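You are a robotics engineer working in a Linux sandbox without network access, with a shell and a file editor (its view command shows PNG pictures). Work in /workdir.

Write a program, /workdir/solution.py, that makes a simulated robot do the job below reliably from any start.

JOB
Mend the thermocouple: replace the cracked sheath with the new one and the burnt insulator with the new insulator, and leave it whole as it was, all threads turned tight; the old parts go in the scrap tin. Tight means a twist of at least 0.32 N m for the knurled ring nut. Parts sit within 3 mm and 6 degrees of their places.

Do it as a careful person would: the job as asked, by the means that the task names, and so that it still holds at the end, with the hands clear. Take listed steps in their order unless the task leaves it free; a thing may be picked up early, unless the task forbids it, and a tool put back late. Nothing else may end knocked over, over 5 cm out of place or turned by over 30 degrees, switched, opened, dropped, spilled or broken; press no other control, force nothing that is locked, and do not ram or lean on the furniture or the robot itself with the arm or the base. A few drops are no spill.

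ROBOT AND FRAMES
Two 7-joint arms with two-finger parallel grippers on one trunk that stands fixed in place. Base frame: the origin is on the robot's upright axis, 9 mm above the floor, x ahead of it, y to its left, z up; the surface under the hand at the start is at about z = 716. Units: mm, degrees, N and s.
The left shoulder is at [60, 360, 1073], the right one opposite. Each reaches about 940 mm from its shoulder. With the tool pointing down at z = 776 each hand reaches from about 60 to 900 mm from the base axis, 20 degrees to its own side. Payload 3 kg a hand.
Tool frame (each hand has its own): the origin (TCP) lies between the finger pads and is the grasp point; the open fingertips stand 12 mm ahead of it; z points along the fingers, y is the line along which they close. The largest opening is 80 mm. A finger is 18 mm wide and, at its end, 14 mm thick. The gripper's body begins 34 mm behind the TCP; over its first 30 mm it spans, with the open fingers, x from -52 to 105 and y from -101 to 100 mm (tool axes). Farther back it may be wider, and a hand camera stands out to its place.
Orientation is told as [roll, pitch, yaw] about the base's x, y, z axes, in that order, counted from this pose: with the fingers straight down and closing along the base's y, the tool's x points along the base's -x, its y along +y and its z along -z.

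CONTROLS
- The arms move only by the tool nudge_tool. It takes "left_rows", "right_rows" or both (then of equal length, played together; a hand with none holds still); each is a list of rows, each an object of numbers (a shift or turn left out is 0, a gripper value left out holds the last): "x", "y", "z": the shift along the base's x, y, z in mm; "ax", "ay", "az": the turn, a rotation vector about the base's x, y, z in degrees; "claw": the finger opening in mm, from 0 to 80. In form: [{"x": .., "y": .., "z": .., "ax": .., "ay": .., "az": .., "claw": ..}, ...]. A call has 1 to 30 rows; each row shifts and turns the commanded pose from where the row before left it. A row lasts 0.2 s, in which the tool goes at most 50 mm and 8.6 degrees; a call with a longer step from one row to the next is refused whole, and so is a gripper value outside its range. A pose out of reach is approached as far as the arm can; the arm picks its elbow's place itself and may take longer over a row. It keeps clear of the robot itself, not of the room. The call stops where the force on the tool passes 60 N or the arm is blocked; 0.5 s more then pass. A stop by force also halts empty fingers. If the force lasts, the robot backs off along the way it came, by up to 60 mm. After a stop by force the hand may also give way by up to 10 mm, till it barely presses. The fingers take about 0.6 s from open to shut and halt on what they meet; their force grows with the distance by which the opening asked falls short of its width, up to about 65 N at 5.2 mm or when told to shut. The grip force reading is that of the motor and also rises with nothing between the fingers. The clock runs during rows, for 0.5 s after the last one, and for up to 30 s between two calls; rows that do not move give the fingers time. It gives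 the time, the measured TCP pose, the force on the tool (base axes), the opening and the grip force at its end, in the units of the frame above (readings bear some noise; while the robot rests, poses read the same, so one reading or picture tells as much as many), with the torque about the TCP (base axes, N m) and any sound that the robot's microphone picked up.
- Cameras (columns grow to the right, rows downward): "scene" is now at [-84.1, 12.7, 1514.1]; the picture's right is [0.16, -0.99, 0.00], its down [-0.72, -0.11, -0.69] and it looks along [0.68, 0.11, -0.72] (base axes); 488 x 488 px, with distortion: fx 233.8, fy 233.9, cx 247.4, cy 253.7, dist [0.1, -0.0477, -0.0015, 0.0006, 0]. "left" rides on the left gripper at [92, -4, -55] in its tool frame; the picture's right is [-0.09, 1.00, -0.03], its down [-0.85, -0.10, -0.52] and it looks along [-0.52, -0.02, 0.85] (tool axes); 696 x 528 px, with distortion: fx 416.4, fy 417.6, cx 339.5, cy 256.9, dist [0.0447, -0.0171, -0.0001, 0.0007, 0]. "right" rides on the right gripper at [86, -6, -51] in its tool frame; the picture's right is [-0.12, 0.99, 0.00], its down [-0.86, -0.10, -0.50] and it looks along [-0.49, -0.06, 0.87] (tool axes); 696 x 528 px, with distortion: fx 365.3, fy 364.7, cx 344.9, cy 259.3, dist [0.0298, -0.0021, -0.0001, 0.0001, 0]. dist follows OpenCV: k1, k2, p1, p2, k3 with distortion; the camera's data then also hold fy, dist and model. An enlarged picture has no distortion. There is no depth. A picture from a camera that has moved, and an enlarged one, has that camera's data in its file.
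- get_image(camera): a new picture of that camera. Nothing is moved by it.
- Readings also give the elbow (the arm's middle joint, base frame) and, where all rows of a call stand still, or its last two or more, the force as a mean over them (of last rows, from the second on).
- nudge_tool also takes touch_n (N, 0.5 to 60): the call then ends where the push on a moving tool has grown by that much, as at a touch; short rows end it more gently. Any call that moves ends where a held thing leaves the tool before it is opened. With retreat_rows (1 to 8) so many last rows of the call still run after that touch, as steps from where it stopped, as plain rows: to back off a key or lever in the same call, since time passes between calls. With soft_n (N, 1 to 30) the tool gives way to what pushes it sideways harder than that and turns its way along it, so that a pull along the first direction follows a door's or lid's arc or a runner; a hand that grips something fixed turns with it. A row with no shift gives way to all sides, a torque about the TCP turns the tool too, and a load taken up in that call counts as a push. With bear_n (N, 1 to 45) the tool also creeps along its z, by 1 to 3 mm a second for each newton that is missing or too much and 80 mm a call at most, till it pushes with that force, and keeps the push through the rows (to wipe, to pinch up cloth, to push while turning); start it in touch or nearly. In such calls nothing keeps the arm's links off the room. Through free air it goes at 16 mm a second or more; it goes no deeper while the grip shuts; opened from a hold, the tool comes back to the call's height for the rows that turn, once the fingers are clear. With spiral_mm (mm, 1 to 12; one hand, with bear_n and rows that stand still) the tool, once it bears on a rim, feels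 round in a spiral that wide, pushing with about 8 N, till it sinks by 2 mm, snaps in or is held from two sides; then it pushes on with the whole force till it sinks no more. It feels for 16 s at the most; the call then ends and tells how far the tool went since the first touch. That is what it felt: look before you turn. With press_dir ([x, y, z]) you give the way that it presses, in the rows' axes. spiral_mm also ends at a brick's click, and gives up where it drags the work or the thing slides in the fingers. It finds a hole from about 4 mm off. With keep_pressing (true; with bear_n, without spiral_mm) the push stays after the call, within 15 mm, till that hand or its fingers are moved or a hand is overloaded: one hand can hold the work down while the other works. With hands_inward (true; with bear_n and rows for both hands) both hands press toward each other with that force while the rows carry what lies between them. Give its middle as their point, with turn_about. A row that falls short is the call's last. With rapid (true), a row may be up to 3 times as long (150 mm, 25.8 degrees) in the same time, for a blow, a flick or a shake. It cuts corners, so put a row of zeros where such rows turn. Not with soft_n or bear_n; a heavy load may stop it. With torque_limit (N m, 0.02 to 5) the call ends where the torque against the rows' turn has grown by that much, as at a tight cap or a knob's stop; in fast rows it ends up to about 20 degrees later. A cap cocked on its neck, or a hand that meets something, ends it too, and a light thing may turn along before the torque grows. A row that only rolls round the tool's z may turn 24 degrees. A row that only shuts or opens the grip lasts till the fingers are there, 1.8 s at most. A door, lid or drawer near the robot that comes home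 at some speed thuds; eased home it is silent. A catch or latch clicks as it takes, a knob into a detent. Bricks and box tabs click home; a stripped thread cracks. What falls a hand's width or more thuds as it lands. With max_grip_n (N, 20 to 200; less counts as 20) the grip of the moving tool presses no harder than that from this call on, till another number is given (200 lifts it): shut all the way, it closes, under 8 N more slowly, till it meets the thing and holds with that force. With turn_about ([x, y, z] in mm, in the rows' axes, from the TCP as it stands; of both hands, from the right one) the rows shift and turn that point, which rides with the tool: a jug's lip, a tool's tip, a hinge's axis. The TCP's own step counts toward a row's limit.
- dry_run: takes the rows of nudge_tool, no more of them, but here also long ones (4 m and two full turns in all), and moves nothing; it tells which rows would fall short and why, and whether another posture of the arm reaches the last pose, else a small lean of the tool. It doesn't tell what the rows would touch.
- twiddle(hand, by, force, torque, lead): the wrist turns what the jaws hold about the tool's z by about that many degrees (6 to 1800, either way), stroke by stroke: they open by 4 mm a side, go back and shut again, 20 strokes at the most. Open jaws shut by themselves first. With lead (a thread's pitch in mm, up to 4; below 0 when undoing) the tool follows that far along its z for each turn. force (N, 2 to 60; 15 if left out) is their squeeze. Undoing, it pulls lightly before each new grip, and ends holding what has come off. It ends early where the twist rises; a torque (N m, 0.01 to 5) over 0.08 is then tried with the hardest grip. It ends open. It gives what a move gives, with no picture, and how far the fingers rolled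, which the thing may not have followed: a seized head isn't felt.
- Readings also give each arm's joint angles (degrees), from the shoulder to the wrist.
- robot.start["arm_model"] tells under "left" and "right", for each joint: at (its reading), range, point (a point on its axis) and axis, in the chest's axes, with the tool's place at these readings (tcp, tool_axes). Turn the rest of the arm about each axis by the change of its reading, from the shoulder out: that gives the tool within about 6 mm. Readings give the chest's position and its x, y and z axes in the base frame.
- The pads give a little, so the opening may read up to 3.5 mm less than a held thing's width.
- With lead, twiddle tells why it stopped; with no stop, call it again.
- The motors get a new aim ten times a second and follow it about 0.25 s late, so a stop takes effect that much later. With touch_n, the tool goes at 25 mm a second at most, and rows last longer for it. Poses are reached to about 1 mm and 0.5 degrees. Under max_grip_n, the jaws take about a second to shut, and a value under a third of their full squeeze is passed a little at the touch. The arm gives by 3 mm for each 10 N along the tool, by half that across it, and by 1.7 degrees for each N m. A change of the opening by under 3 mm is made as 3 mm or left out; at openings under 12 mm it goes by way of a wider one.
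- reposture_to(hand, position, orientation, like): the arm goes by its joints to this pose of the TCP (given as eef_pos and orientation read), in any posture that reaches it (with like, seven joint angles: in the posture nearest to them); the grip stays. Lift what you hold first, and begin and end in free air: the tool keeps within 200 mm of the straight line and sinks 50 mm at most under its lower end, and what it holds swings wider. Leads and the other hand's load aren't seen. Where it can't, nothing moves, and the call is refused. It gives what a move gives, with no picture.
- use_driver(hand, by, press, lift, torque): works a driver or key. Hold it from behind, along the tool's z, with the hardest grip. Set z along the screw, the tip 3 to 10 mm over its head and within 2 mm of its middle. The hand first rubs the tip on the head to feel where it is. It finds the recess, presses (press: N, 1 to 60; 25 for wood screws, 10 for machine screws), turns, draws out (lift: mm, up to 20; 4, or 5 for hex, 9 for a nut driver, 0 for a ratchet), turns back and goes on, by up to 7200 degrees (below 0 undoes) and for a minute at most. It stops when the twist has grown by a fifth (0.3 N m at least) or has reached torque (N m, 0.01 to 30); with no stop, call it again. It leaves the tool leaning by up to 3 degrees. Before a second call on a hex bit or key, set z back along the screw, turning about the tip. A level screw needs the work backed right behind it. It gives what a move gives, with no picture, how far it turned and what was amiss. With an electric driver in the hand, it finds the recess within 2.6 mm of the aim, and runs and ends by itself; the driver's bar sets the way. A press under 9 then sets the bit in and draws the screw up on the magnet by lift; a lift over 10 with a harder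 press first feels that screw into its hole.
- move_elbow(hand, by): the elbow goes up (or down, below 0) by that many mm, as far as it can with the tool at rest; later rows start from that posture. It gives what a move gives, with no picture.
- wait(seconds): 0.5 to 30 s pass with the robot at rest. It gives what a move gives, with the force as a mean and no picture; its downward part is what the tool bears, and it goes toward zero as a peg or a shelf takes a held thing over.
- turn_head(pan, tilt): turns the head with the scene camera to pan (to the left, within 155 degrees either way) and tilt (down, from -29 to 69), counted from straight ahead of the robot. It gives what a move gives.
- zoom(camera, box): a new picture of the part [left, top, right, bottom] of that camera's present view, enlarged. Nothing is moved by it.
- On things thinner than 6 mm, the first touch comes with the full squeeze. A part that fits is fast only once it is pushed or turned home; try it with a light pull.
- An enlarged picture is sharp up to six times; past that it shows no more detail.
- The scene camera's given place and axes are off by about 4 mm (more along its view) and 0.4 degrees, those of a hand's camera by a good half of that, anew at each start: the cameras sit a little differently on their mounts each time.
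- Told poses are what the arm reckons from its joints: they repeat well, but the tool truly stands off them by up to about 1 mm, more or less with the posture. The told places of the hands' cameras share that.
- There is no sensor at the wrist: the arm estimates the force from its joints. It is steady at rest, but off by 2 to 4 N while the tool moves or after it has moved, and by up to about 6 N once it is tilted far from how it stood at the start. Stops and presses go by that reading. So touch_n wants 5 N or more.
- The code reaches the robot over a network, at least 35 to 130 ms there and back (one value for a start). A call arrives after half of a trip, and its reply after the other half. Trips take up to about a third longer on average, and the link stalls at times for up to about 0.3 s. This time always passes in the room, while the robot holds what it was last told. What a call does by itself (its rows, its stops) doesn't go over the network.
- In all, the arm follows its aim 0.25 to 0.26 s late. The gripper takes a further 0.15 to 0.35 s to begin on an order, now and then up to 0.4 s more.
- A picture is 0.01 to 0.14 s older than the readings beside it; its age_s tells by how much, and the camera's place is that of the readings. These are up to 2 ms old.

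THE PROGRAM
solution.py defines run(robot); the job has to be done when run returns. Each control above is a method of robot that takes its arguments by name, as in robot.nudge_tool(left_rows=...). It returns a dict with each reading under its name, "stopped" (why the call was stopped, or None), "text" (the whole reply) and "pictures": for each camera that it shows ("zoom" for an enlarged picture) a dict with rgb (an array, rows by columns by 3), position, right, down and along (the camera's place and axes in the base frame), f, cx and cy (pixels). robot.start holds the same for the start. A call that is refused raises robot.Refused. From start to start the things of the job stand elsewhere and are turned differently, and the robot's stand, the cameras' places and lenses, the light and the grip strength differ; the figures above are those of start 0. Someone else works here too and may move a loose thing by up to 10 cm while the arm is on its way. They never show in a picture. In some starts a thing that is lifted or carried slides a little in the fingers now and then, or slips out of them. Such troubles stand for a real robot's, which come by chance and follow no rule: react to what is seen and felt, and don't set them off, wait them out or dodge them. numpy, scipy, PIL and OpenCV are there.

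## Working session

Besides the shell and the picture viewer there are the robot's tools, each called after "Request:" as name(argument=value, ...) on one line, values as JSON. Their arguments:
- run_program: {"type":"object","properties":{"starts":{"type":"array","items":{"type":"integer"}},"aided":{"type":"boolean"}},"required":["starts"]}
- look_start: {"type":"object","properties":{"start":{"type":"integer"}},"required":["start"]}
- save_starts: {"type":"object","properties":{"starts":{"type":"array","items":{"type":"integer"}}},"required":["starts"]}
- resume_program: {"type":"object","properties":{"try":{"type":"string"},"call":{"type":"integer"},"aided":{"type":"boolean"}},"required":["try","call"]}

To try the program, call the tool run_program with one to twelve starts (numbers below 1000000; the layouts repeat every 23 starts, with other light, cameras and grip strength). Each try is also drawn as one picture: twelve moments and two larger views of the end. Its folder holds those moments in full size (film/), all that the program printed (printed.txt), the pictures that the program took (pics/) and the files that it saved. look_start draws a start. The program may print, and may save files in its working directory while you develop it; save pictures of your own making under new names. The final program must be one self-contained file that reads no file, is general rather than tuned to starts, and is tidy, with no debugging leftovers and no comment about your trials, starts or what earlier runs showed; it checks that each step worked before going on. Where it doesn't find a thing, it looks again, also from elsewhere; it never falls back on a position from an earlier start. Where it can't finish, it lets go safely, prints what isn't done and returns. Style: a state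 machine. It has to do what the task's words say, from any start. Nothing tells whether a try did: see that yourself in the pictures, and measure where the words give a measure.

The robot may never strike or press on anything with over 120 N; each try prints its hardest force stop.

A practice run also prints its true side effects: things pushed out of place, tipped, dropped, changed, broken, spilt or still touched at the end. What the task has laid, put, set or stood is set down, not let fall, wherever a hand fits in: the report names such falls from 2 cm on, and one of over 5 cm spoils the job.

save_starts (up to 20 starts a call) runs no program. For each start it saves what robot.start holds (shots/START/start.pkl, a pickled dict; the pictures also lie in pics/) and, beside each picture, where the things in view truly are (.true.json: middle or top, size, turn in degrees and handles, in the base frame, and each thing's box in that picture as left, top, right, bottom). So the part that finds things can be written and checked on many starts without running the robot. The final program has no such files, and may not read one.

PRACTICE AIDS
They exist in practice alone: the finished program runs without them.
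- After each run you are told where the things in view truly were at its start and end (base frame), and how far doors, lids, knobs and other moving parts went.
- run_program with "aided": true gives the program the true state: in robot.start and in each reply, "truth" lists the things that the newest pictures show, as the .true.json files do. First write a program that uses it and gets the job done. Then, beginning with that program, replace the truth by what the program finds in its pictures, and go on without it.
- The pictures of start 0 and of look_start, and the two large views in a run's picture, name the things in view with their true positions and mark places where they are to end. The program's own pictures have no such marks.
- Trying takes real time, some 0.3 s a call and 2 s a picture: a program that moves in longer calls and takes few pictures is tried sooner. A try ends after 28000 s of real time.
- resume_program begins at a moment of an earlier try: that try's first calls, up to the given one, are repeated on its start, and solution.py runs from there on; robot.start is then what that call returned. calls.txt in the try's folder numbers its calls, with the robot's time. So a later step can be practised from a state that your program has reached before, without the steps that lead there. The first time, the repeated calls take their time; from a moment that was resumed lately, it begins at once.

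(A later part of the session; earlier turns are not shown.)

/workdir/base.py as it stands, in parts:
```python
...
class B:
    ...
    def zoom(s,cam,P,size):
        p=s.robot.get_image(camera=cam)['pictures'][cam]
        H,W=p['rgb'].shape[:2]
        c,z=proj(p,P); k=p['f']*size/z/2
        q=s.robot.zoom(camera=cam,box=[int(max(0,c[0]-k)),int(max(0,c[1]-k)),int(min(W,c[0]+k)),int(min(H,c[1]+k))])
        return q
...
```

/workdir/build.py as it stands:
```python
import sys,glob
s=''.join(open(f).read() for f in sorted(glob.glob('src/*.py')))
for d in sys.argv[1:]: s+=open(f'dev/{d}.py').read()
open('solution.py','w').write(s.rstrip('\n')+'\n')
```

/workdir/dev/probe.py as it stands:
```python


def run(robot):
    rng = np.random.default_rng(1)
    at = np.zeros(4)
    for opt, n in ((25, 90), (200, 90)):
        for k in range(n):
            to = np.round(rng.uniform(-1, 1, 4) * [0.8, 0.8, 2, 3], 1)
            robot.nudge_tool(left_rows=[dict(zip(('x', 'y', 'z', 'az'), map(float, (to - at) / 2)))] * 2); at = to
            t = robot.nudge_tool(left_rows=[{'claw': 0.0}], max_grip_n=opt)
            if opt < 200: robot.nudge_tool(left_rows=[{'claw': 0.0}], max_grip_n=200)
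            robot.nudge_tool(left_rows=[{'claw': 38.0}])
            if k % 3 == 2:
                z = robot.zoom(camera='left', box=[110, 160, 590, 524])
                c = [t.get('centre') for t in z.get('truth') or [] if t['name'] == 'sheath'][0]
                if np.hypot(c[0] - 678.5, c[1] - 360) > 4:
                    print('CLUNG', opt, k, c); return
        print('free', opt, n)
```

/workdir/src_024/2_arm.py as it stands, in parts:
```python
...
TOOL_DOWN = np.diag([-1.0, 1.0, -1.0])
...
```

Request:
run_program(starts=[312,65,201,202,203,204,206,208,53,141], aided=true)

```text
start 312: the program ran to its end; ended at 145 s after 81 calls; force stops 0; side effects: probe sheath is still touched; picture: runs/034_start312/film.png
truly, at the start (base frame, mm): insulator middle [751.0, 233.0, 740.0], turned 13.0 degrees; sheath middle [679.0, 360.0, 786.0], turned -172.0 degrees; knurled ring nut middle [791.0, 111.0, 785.0], turned -76.0 degrees; cracked sheath middle [791.0, 111.0, 829.0], turned -76.0 degrees; scrap tin top [834.0, -98.0, 732.0], turned -112.0 degrees
truly, at the end (base frame, mm): insulator middle [751.0, 233.0, 740.0], turned 13.0 degrees; sheath middle [679.0, 353.0, 787.0], turned -179.0 degrees; knurled ring nut middle [791.0, 111.0, 785.0], turned -76.0 degrees; cracked sheath middle [791.0, 111.0, 829.0], turned -76.0 degrees; scrap tin top [834.0, -98.0, 732.0], turned -112.0 degrees; peg board middle [732.0, 371.0, 743.0], turned -76.0 degrees
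lean 0 W 23.7 gap 23.7
CLUNG B 9 [ 0. -7.  1.] 18.4

start 65: the program ran to its end; ended at 1666 s after 1431 calls; force stops 0; side effects: the hand isn't clear of probe sheath; picture: runs/034_start65/film.png
truly, at the start (base frame, mm): insulator middle [848.0, -101.0, 732.0], turned -104.0 degrees; sheath middle [622.0, 147.0, 783.0], turned -10.0 degrees; knurled ring nut middle [770.0, -85.0, 782.0], turned -91.0 degrees; cracked sheath middle [770.0, -85.0, 826.0], turned -91.0 degrees; scrap tin top [785.0, -359.0, 729.0], turned -144.0 degrees; peg board middle [636.0, 103.0, 740.0], turned -104.0 degrees
truly, at the end (base frame, mm): insulator middle [848.0, -101.0, 732.0], turned -104.0 degrees; sheath middle [620.0, 148.0, 783.0], turned -16.0 degrees; knurled ring nut middle [770.0, -85.0, 782.0], turned -91.0 degrees; cracked sheath middle [770.0, -85.0, 826.0], turned -91.0 degrees; scrap tin top [785.0, -359.0, 729.0], turned -144.0 degrees; peg board middle [635.0, 102.0, 740.0], turned -104.0 degrees
lean 0 W 24.1 gap 24.1
free B 18.7 [0. 0. 0.]; free A 18.6 [ 1. -1.  0.]; free C 65.4 [0. 0. 0.]; free H 64.7 [-2.  1.  0.];

start 201: the program ran to its end; ended at 726 s after 562 calls; force stops 0; side effects: probe sheath is still touched; picture: runs/034_start201/film.png
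truly, at the start (base frame, mm): insulator middle [685.0, 130.0, 732.0], turned 164.0 degrees; sheath middle [755.0, 247.0, 764.0], turned 31.0 degrees; knurled ring nut middle [791.0, 127.0, 776.0], turned -82.0 degrees; cracked sheath middle [791.0, 127.0, 820.0], turned -82.0 degrees; scrap tin top [761.0, -102.0, 724.0], turned -89.0 degrees; peg board middle [727.0, 414.0, 735.0], turned -52.0 degrees; scrap tin middle [761.0, -102.0, 735.0], turned -89.0 degrees
truly, at the end (base frame, mm): insulator middle [685.0, 130.0, 732.0], turned 164.0 degrees; sheath middle [756.0, 253.0, 764.0], turned 30.0 degrees; knurled ring nut middle [791.0, 127.0, 776.0], turned -82.0 degrees; cracked sheath middle [791.0, 127.0, 820.0], turned -82.0 degrees; scrap tin top [761.0, -102.0, 724.0], turned -89.0 degrees; peg board middle [727.0, 414.0, 735.0], turned -52.0 degrees; leaflet middle [1059.0, 65.0, 847.0], turned -75.0 degrees; scrap tin middle [761.0, -102.0, 735.0], turned -89.0 degrees
lean 0 W 23.4 gap 23.3
free B 17.6 [0. 0. 0.]; CLUNG A 59 [1. 6. 0.] 18.1

start 202: the program ran to its end; ended at 1679 s after 1427 calls; force stops 0; side effects: the hand isn't clear of probe sheath; picture: runs/034_start202/film.png
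truly, at the start (base frame, mm): insulator middle [700.0, 218.0, 737.0], turned -51.0 degrees; sheath middle [682.0, 82.0, 773.0], turned 67.0 degrees; knurled ring nut middle [754.0, 105.0, 787.0], turned -89.0 degrees; cracked sheath middle [754.0, 105.0, 834.0], turned -89.0 degrees; scrap tin top [754.0, -209.0, 729.0], turned -77.0 degrees; peg board middle [664.0, 393.0, 742.0], turned -46.0 degrees; scrap tin middle [754.0, -209.0, 742.0], turned -77.0 degrees
truly, at the end (base frame, mm): sheath middle [681.0, 82.0, 773.0], turned 66.0 degrees; knurled ring nut middle [754.0, 105.0, 787.0], turned -89.0 degrees; cracked sheath middle [754.0, 105.0, 834.0], turned -89.0 degrees; scrap tin top [754.0, -209.0, 729.0], turned -77.0 degrees; scrap tin middle [754.0, -209.0, 742.0], turned -77.0 degrees; peg board middle [664.0, 393.0, 742.0], turned -46.0 degrees; leaflet middle [1002.0, 230.0, 863.0], turned -93.0 degrees
lean 0 W 25.9 gap 25.6
free B 19.2 [ 0. -1.  0.]; free A 16.8 [-1.  0.  0.]; free C 64.0 [-1.  1.  0.]; free H 63.6 [-1. -1.  0.];

start 203: the program ran to its end; ended at 557 s after 418 calls; force stops 0; side effects: probe sheath is still touched; picture: runs/034_start203/film.png
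truly, at the start (base frame, mm): insulator middle [841.0, -104.0, 732.0], turned 90.0 degrees; sheath middle [622.0, 147.0, 783.0], turned -10.0 degrees; knurled ring nut middle [770.0, -86.0, 782.0], turned -91.0 degrees; cracked sheath middle [770.0, -86.0, 826.0], turned -91.0 degrees; scrap tin top [785.0, -359.0, 729.0], turned -144.0 degrees; peg board middle [636.0, 103.0, 740.0], turned -104.0 degrees
truly, at the end (base frame, mm): insulator middle [841.0, -104.0, 732.0], turned 90.0 degrees; sheath middle [628.0, 150.0, 783.0], turned -17.0 degrees; knurled ring nut middle [770.0, -86.0, 782.0], turned -91.0 degrees; cracked sheath middle [770.0, -86.0, 826.0], turned -91.0 degrees; scrap tin top [785.0, -359.0, 729.0], turned -144.0 degrees; peg board middle [635.0, 103.0, 740.0], turned -104.0 degrees
lean 0 W 24.1 gap 23.9
free B 17.2 [ 1. -1.  0.]; CLUNG A 14 [6. 3. 0.] 17.2

start 204: the program ran to its end; ended at 1655 s after 1428 calls; force stops 0; side effects: the hand isn't clear of probe sheath; picture: runs/034_start204/film.png
truly, at the start (base frame, mm): insulator middle [828.0, 359.0, 748.0], turned 123.0 degrees; sheath middle [720.0, 35.0, 769.0], turned -60.0 degrees; knurled ring nut middle [805.0, 68.0, 781.0], turned -100.0 degrees; cracked sheath middle [805.0, 68.0, 826.0], turned -100.0 degrees; scrap tin top [731.0, -240.0, 727.0], turned -113.0 degrees; scrap tin middle [731.0, -240.0, 740.0], turned -113.0 degrees
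truly, at the end (base frame, mm): insulator middle [828.0, 359.0, 748.0], turned 123.0 degrees; sheath middle [719.0, 35.0, 769.0], turned -59.0 degrees; knurled ring nut middle [805.0, 68.0, 781.0], turned -100.0 degrees; cracked sheath middle [805.0, 68.0, 826.0], turned -100.0 degrees; scrap tin top [731.0, -240.0, 727.0], turned -113.0 degrees; scrap tin middle [731.0, -240.0, 740.0], turned -113.0 degrees; leaflet middle [1019.0, 11.0, 847.0], turned -97.0 degrees; peg board middle [779.0, 347.0, 739.0], turned -113.0 degrees
lean 0 W 24.3 gap 24.1
free B 19.1 [-1.  0.  0.]; free A 17.8 [0. 0. 0.]; free C 63.1 [0. 0. 0.]; free H 62.6 [-1. -1.  0.];

start 206: the program ran to its end; ended at 1725 s after 1429 calls; force stops 0; side effects: the hand isn't clear of probe sheath; picture: runs/034_start206/film.png
truly, at the start (base frame, mm): insulator middle [628.0, 186.0, 729.0], turned 84.0 degrees; sheath middle [816.0, 96.0, 762.0], turned -11.0 degrees; knurled ring nut middle [757.0, -57.0, 775.0], turned -88.0 degrees; cracked sheath middle [757.0, -57.0, 819.0], turned -88.0 degrees; scrap tin top [661.0, -276.0, 722.0], turned -67.0 degrees
truly, at the end (base frame, mm): insulator middle [628.0, 186.0, 729.0], turned 84.0 degrees; sheath middle [817.0, 96.0, 762.0], turned -15.0 degrees; knurled ring nut middle [757.0, -57.0, 775.0], turned -88.0 degrees; cracked sheath middle [757.0, -57.0, 819.0], turned -88.0 degrees; scrap tin top [661.0, -276.0, 722.0], turned -67.0 degrees; peg board middle [736.0, 163.0, 733.0], turned -124.0 degrees; leaflet middle [1036.0, -70.0, 861.0], turned -94.0 degrees; scrap tin middle [661.0, -276.0, 735.0], turned -67.0 degrees
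lean -15 W 24.2 gap 23.8
free B 0.1 [0. 1. 0.]; free A 20.1 [-1.  1.  0.]; free C 67.4 [-2.  1.  0.]; free H 66.7 [1. 0. 0.];

start 208: the program ran to its end; ended at 1742 s after 1428 calls; force stops 0; side effects: the hand isn't clear of probe sheath; picture: runs/034_start208/film.png
truly, at the start (base frame, mm): insulator middle [678.0, 255.0, 742.0], turned 123.0 degrees; sheath middle [749.0, 251.0, 789.0], turned 129.0 degrees; knurled ring nut middle [785.0, -13.0, 788.0], turned -93.0 degrees; cracked sheath middle [785.0, -13.0, 831.0], turned -93.0 degrees; scrap tin top [799.0, -242.0, 735.0], turned -79.0 degrees; scrap tin middle [799.0, -242.0, 746.0], turned -79.0 degrees
truly, at the end (base frame, mm): insulator middle [678.0, 255.0, 742.0], turned 123.0 degrees; sheath middle [744.0, 250.0, 789.0], turned 131.0 degrees; knurled ring nut middle [785.0, -13.0, 788.0], turned -93.0 degrees; cracked sheath middle [785.0, -13.0, 831.0], turned -93.0 degrees; scrap tin top [799.0, -242.0, 735.0], turned -79.0 degrees; peg board middle [818.0, 203.0, 746.0], turned -72.0 degrees
lean 0 W 24.1 gap 23.5
free B 0.2 [0. 0. 0.]; free A 18.7 [0. 0. 0.]; free C 62.8 [-1.  1.  0.]; free H 62.8 [-5. -1.  0.];

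start 53: the program ran to its end; ended at 861 s after 673 calls; force stops 0; side effects: the hand isn't clear of probe sheath; picture: runs/034_start53/film.png
truly, at the start (base frame, mm): insulator middle [839.0, -265.0, 743.0], turned -81.0 degrees; sheath middle [645.0, -13.0, 779.0], turned 34.0 degrees; knurled ring nut middle [776.0, -203.0, 792.0], turned -94.0 degrees; cracked sheath middle [776.0, -203.0, 840.0], turned -94.0 degrees; scrap tin top [641.0, -299.0, 735.0], turned 117.0 degrees; scrap tin middle [641.0, -299.0, 747.0], turned 117.0 degrees
truly, at the end (base frame, mm): sheath middle [642.0, -7.0, 779.0], turned 27.0 degrees; knurled ring nut middle [776.0, -203.0, 792.0], turned -94.0 degrees; cracked sheath middle [776.0, -203.0, 840.0], turned -94.0 degrees; scrap tin top [641.0, -299.0, 735.0], turned 117.0 degrees; peg board middle [785.0, 83.0, 747.0], turned -105.0 degrees; scrap tin middle [641.0, -299.0, 747.0], turned 117.0 degrees; leaflet middle [1025.0, -197.0, 855.0], turned -84.0 degrees
lean 0 W 25.4 gap 25.6
free B 17.3 [2. 0. 0.]; CLUNG A 94 [-3.  6.  0.] 16.9

start 141: the program ran to its end; ended at 1781 s after 1431 calls; force stops 0; side effects: the hand isn't clear of probe sheath; picture: runs/034_start141/film.png
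truly, at the start (base frame, mm): insulator middle [659.0, 318.0, 740.0], turned 60.0 degrees; sheath middle [795.0, 351.0, 772.0], turned 34.0 degrees; knurled ring nut middle [802.0, 218.0, 784.0], turned -80.0 degrees; cracked sheath middle [802.0, 218.0, 827.0], turned -80.0 degrees; scrap tin top [752.0, 18.0, 733.0], turned -48.0 degrees; scrap tin middle [752.0, 18.0, 745.0], turned -48.0 degrees
truly, at the end (base frame, mm): sheath middle [793.0, 349.0, 772.0], turned 36.0 degrees; knurled ring nut middle [802.0, 218.0, 784.0], turned -80.0 degrees; cracked sheath middle [802.0, 218.0, 827.0], turned -80.0 degrees; scrap tin top [752.0, 18.0, 733.0], turned -48.0 degrees; peg board middle [736.0, 526.0, 743.0], turned -130.0 degrees; leaflet middle [1084.0, 236.0, 853.0], turned -99.0 degrees; scrap tin middle [752.0, 18.0, 745.0], turned -48.0 degrees
lean 0 W 23.0 gap 23.1
free B 17.4 [-1.  0.  0.]; free A 17.0 [-1. -1.  0.]; free C 57.1 [-3. -2.  0.]; free H 57.0 [-2. -2.  0.];
```

```bash
cd /workdir; cat > mkloop.py <<'E'
import sys,subprocess
open('dev/probe.py','w').write('''

def run(robot):
    rng = np.random.default_rng(%s)
    N = lambda rows, **o: robot.nudge_tool(left_rows=rows, **o)
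    r = robot.start; at = np.zeros(4); now = 0; print(r['left_orientation'])
    def axes(): return Rotation.from_euler('xyz', r['left_orientation'], degrees=True).as_matrix() @ TOOL_DOWN
    def where():
        z = robot.zoom(camera='left', box=[110, 160, 590, 524])
        t = [t for t in z.get('truth') or [] if t['name'] == 'sheath'][0]
        return np.array(t['centre']), t.get('turn')
    for lean, n in %s:
        r = N([dict(zip(('x', 'y', 'z', 'az'), map(float, -at / 2)))] * 2 + [{}]); at = np.zeros(4)
        r = N([dict(zip(('ax', 'ay', 'az'), map(float, axes()[:, 1] * (lean - now) / 4)))] * 4 + [{}]); now = lean
        for k in range(n):
            to = np.round(rng.uniform(-1, 1, 4) * [0.8, 0.8, 2, %s], 1)
            N([dict(zip(('x', 'y', 'z', 'az'), map(float, (to - at) / 2)))] * 2); at = to
            N([{'claw': 0.0}])
            r = N([{'claw': 38.0}])
            if k %% 5 == 4:
                c, t = where(); d = (c - r['left_eef_pos']) @ axes()[:, 1]
                if abs(d) > 4:
                    print('CLUNG', lean, k, c, t, r['left_orientation']); return
        print('free', lean, n, c, t, r['left_orientation'])
''' % tuple(sys.argv[1:4]))
subprocess.run(['python','build.py','probe'])
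E
python mkloop.py 1 "((15, 250), (0, 250))" 4
```

```text
(no output)
```

Request:
resume_program(try="026_start312", call=407, aided=true)

```text
start 312: the program ran to its end; ended at 1460 s after 642 calls; force stops 0; side effects: the hand isn't clear of probe sheath; picture: runs/035_start312/film.png
truly, at the start (base frame, mm): insulator middle [751.0, 233.0, 740.0], turned 13.0 degrees; sheath middle [679.0, 360.0, 786.0], turned -172.0 degrees; knurled ring nut middle [791.0, 111.0, 785.0], turned -76.0 degrees; cracked sheath middle [791.0, 111.0, 829.0], turned -76.0 degrees; scrap tin top [834.0, -98.0, 732.0], turned -112.0 degrees
truly, at the end (base frame, mm): insulator middle [792.0, 111.0, 796.0], turned -2.0 degrees; sheath middle [680.0, 370.0, 786.0], turned 177.0 degrees; knurled ring nut middle [681.0, -66.0, 738.0], turned 171.0 degrees; cracked sheath middle [820.0, -108.0, 745.0], turned 59.0 degrees; scrap tin top [834.0, -98.0, 732.0], turned -112.0 degrees; peg board middle [732.0, 371.0, 743.0], turned -76.0 degrees
[0.0, -0.2, -75.1]
CLUNG 15 199 [680. 370. 786.] None [-0.1, 14.9, -72.2]
```

```bash
cd /workdir && ls
```

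```text
base.py
build.py
dev
e.py
e1.py
e2.py
ed.py
final.md5
g.py
k2.py
kin.py
lg
lib0.py
lib1.py
mkloop.py
mkprobe.py
mont.py
off.py
par
pics
prof.py
py
replay.py
runs
sb
shots
show.py
solution.py
solution_026.py
src
src_021
src_024
start0
t1.py
t2.py
t_15.py
t_19.py
t_19b.py
t_95.py
t_f.py
t_load.py
t_mc.py
t_part.py
t_slide.py
t_slide2.py
t_survey.py
t_thread.py
t_tin.py
t_v.py
tab.py
tile.py
v
```

```bash
cd /workdir && cat src/7_planner.py
```

```text
# ----------------------------------------------------------------------------- planning

HEADINGS = np.arange(0.0, 360, 15)
JAW_ROOM = 14.0  # how much wider than a part the jaws open
HEADROOM = 122.0  # no loose thing is taller, wherever it may have got to
LIFT = 105.0  # how far a hand must be able to rise from any grip
ROCK = 8.0  # a part that is let go on its rim, tilted by this much, rocks flat by itself


@dataclass(frozen=True)
class Grip:
    """A way to hold a part. To get it out of a corner, the jaws may shove it as they shut."""
    lean: float  # the hand's lean when the part is upright
    depth: float  # of the gripped point, under the part's top
    offset: tuple = (0.0, 0.0, 0.0)  # from that point to the pads, in tool axes
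    cost: float = 0.0
    skew: float = 0.0  # how far the jaws turn a lying part
    sweep: float = 0.0  # how far they shift it

    @property
    def shoves(self):
        return bool(self.skew or self.sweep)

    def opening(self, body):
        """How wide the jaws are as they come down round a part."""
        return min(grip_width(body, self) + JAW_ROOM + 2 * abs(self.sweep), 80.0)


@dataclass(frozen=True, eq=False)
class Stance:
    """A pose of a hand with the arm's posture for it, and the body that it is meant for."""
    cost: float
    pad: np.ndarray = None
    tool: np.ndarray = None
    q: np.ndarray = None
    body: Body = None


@dataclass(frozen=True, eq=False)
class Leg:
    """One move of a part by one hand."""
    cost: float
    hand: Hand = None
    grip: Grip = None
    take: Stance = None
    put: Stance = None
    is_last: bool = True


NUT_GRIP = Grip(50, 5.5)  # slanted so that the sheath passes between the palm and the camera
HOLDS = {  # depth, offset and cost of the other grips
    NUT: [(6, (0, 0, 0), 1.0), (13, (0, 0, 0), 1.5)],
    SHEATH: [(13, (0, 0, 0), 0.0), (15, (0, 0, -4), 0.5), (32, (0, 0, -3), 1.0),
             (50, (0, 0, -3), 1.5), (66, (0, 0, -3), 2.5)],
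    INSULATOR: [(6, (0, 0, 0), 0.0), (10, (0, 0, -5), 0.8), (10, (0, 0, -6.5), 1.5),
                (5, (4.5, 0, 0), 1.6), (5, (-4.5, 0, 0), 1.6)]}
LEANS = (0, -15, 15, 22, 30, 42, 52, 60, 72, 82, 92, 105, 120, 135, 150, 180, -50, -70, -90, -110)


@functools.cache
def grips_for(shape, best_lean=0.0):
    """The ways to hold a part, the plainest first."""
    grips = [Grip(lean, depth, offset, cost + abs(lean - best_lean) / 50)
             for lean in LEANS for depth, offset, cost in HOLDS[shape]]
    for lean in (0, 13, -13, 20, -20, 28, -28):
        if shape is SHEATH:
            grips += [Grip(92 + lean, depth, (0, 0, -2), 9 + (skew / 12) ** 2, skew)
                      for depth in (12, 70) for skew in (-45, -30, -15, 15, 30, 45)]
        elif shape is INSULATOR:
            grips += [Grip(lean, 10, (0, 0, -1), 9.0, 0, sweep) for sweep in (-27, 27)]
            grips += [Grip(90 + lean, 11.7, (0, 0, -2.5 - abs(lean) / 10), 6 + abs(sweep) / 6,
                           skew, sweep)
                      for skew in range(-80, 91, 10) for sweep in (-21, 0, 21) if skew or sweep]
    grips = [grip for grip in grips if fits_in_hand(shape, grip)]
    return [NUT_GRIP] * (shape is NUT) + sorted(grips, key=lambda grip: grip.cost)


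def fits_in_hand(shape, grip):
    """Whether a part, even a large one, is clear of the palm in that grip."""
    skin = 1.1 * (shape.skin() - shape.height * UP) + grip.depth * UP
    skin = skin @ attitude(0, grip.lean) - grip.offset
    return not any(((skin > np.subtract(low, 3)) & (skin < np.add(high, 3))).all(axis=1).any()
                   for low, high in HAND_BOXES)


def grip_width(body, grip=NUT_GRIP):
    """How wide a part is between the jaws, at the most."""
    width = 2 * GRIPPED_RADIUS[body.shapes[0]] * body.size[0]
    return min(np.hypot(width, body.height), 60) if grip.skew else width


def grip_poses(body, grip):
    """The poses of a hand that holds a body in a grip, each with the body as it counts then."""
    ends, headings = [body], HEADINGS
    if 5 < body.tilt < 175:
        headings = bearing(body.axes[:, 2]) + np.array([0.0, 180.0])
    if body.shapes[0] is INSULATOR and body.tilt > 45:
        ends.append(body.changed(np.pad(180 * UP, 3)))
    if grip.shoves and (grip.lean > 45) != (45 < body.tilt < 135):
        return
    for end in ends:
        axis = end.axes[:, 2]
        leans = wrap(grip.lean - np.degrees(np.arctan2(level(headings) @ axis, axis[2])))
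        for tool in attitude(headings, leans)[(leans > -36) & (leans < 95)]:
            pad = end.foot + (end.height - grip.depth) * axis + tool @ grip.offset
            skewed = turn(grip.skew * UP) @ tool if grip.skew else tool
            pose = pad + grip.sweep * skewed[:, 1], skewed
            yield *pose, end.carried((pad, tool), pose)


def cheapest(options):
    return min(options, key=lambda option: option.cost)


class Planner:
    """Chooses hands, grips and viewpoints for one part, with the bench as it is now."""

    def __init__(self, bench, hands, part=None):
        self.bench, self.hands, self.part = bench, hands, part
        self.relief = Relief(bench, part)
        self._stances = {}

    def arm_cost(self, hand, pads, tools, q, lift):
        """How awkward postures are, also once the hand has risen, and how low the wrist is."""
        risen, reached = hand.chain.solve(pads + lift * UP, tools, q)
        clear = (self.relief.depths(hand.chain.wrist_skin(q), 11) < 0).all(axis=1)
        strain = np.maximum(hand.chain.strain(q), hand.chain.strain(risen))
        return np.where(reached & clear, strain, np.inf)

    def best(self, hand, pads, tools, costs, lift):
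        """The index, cost and posture of the best of some poses, counting the arm's part."""
        best = 0, np.inf, None
        for some in np.split(np.argsort(costs), range(48, len(costs), 48)):
            some = some[costs[some] < best[1] - 0.3]
            if not len(some):
                break
            q, strain = hand.chain.postures(pads[some], tools[some])
            total = costs[some] + np.abs(q - hand.posture()).max(axis=1) / 300 \
                + np.maximum(strain, self.arm_cost(hand, pads[some], tools[some], q, lift))
            if total.min() < best[1]:
                best = some[total.argmin()], total.min(), q[total.argmin()]
        return best

    def stance(self, hand, bodies, grip):
        """The best way for a hand to hold any one of some bodies in a grip."""
        key = hand, bodies, grip
        if key not in self._stances:
            self._stances[key] = Stance(np.inf)
            poses = [pose for body in bodies for pose in grip_poses(body, grip)
                     if hand.chain.may_reach(*pose[:2])]
            if poses:
                pads, tools, ends = map(np.array, zip(*poses))
                body = bodies[0]
                sunk = pick(self.relief.ground, cells(body.middle)) - body.skin()[:, 2].min()
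                skin = hand_points(grip_width(body), grip.opening(body))
                skin = placed(skin, pads + np.clip(sunk, 0, 4) * UP, tools)
                k, cost, q = self.best(hand, pads, tools, self.relief.crowding(skin), LIFT)
                self._stances[key] = Stance(cost, pads[k], tools[k], q, ends[k])
        return self._stances[key]

    def leg(self, source, goals, grips, hands):
        """The best single move from a body to any one of the goals."""
        best = Leg(np.inf)
        for grip, hand in itertools.product(grips, hands):
            cost = grip.cost + (0.6 if hand.is_parked else 0.0)
            if cost + 1.0 < best.cost:
                take = self.stance(hand, (source,), grip)
                if cost + take.cost < best.cost:
                    put = self.stance(hand, tuple(goals), grip)
                    best = cheapest([best, Leg(cost + take.cost + put.cost, hand, grip, take, put)])
        return best

    def next_leg(self, goals, last_grips=None, last_hands=None):
        """The move that brings the part to a goal, or to a place where it is gripped anew."""
        grips, stopovers = grips_for(self.part.shape), list(self.stopovers())
        plain = [grip for grip in grips if not grip.shoves]

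        @functools.cache
        def first_leg(source, most_tilt):
            best = self.leg(source, goals, last_grips or plain, last_hands or self.hands)
            may_shove = source is self.part.body and self.part.where is not Where.MOUNTED
            for tried, (stop, poses) in enumerate(stopovers):
                if best.cost > 10 + tried / 2 and stop.tilt < most_tilt:
                    leg = self.leg(source, poses, grips if may_shove else plain, self.hands)
                    if leg.cost + 4 < best.cost:
                        cost = leg.cost + 4 + first_leg(stop, stop.tilt - 45).cost
                        best = cheapest([best, replace(leg, cost=cost, is_last=False)])
            return best

        leg = first_leg(self.part.body, self.part.body.tilt + 45)
        if not np.isfinite(leg.cost):
            raise Setback(f"no hand has a way to move the {self.part.name}")
        return leg

    def stopovers(self):
        """Ways for the part to rest on free spots, each with the poses to let go of it in."""
        spots, side = self.bench.free_spots(self.part, 6), ON_ITS_SIDE[self.part.shape]
        for body in spots:
            yield body, (body,)
        for body in spots[:3]:
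            yield body, tuple(resting(body, heading, ROCK, body.foot) for heading in HEADINGS)
        for body, heading in itertools.product(spots, range(0, 360, 60)):
            tilts = (side, side + ROCK) if self.part.shape is NUT else (side,)
            poses = tuple(resting(body, heading, tilt, body.foot) for tilt in tilts)
            yield poses[0], poses
        for body in spots[:2] * (self.part.shape is not INSULATOR):
            body = resting(body, 0, 180, body.foot)
            yield body, (body,)

    def viewpoint(self, hand, point, distance, like=None, unlike=()):
        """A stance to look at a point from, in an attitude like one or unlike some others."""
        tools = attitude(HEADINGS[:, None], np.array([-15, 5, 30, 50])).reshape(-1, 3, 3)
        costs = np.zeros(len(tools))
        if len(unlike):
            apart = [np.linalg.norm(tools - other, axis=1).mean(axis=1) for other in unlike]
            costs = 8 - 4 * np.min(apart, axis=0)
        elif like is not None:
            tools = np.vstack([tools, [like]])
            costs = np.sqrt(np.linalg.norm(turn_between(tools, like), axis=1) / 10)
        farther = np.repeat([0, 35, 90], len(tools))
        tools, costs = np.vstack([tools] * 3), np.tile(costs, 3) + farther / 50
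        pads = hand.camera.standpoint(point, tools, distance + farther)
        costs += 5 * self.relief.crowding(placed(hand.skin(), pads, tools))
        costs += 6 * self.relief.screens(point, pads + tools @ hand.camera.place)
        k, cost, q = self.best(hand, pads, tools, costs, 30)
        return Stance(cost, pads[k], tools[k], q)

    def route(self, hand, pad, tool, q):
        """Poses that lead a hand, evenly in its joints and over all things, to above a pose."""
        q = hand.chain.solve(pad[None], tool[None], q[None])[0][0]
        count = int(np.abs(q - hand.posture()).max()) + 2
        postures = np.linspace(hand.posture(), q, count)
        pads, tools, _, _ = hand.chain.forward(postures)
        pads += np.linspace(hand.aim[0] - pads[0], pad - pads[-1], count)
        tools[0], tools[-1] = hand.aim[1], tool
        skin = np.hstack([placed(hand.skin(), pads, tools), hand.chain.wrist_skin(postures)])
        cruise = (pads[:, 2] + self.relief.depths(skin, 24).max(axis=1)).max()
        if np.linalg.norm((pads[-1] - pads[0])[:2]) > 70:
            hanging = (pads[:, 2] - skin[..., 2].min(axis=1)).max()
            cruise = max(cruise, self.bench.floor + HEADROOM + hanging)
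        pads[:, 2] = np.maximum(pads[:, 2], cruise)
        shifts = np.linalg.norm(np.diff(pads, axis=0), axis=1)
        turns = np.linalg.norm(turn_between(tools[:-1], tools[1:]), axis=1)
        rows = np.cumsum(np.maximum(shifts / 32, turns / 6.5))
        kept = [0, 0, *np.flatnonzero(np.diff(np.floor(rows))) + 1, -1, -1]
        return list(zip(pads[kept], tools[kept]))

    def stroke(self, nut):
        """The best arc for turning the nut: a leg from its clockwise end, and its length."""
        width, starts, arcs = grip_width(nut), np.arange(0.0, 360, 5), []
        pads = np.tile(nut.foot + (nut.height - NUT_GRIP.depth) * UP, (len(starts), 1))
        tools = attitude(starts, NUT_GRIP.lean)
        crowding = self.relief.crowding(placed(hand_points(width + JAW_ROOM), pads, tools))
        for hand in self.hands:
            first, worst = hand.chain.postures(pads, tools)
            q = first
            for steps in range(21):
                turned = np.roll(tools, -steps, axis=0)
                q, reached = hand.chain.solve(pads, turned, q)
                cost = 2 * self.arm_cost(hand, pads, turned, q, LIFT) + np.roll(crowding, -steps)
                worst = np.maximum(worst, np.where(reached & (q[:, 5] > 17), cost, np.inf))
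                k = worst.argmin()
                if steps >= 7:
                    ends = (Stance(0, pads[k], tool[k], posture[k], nut)
                            for tool, posture in ((tools, first), (turned, q)))
                    arcs.append(Leg(worst[k] + 20 / steps, hand, NUT_GRIP, *ends))
        return cheapest(arcs)
```

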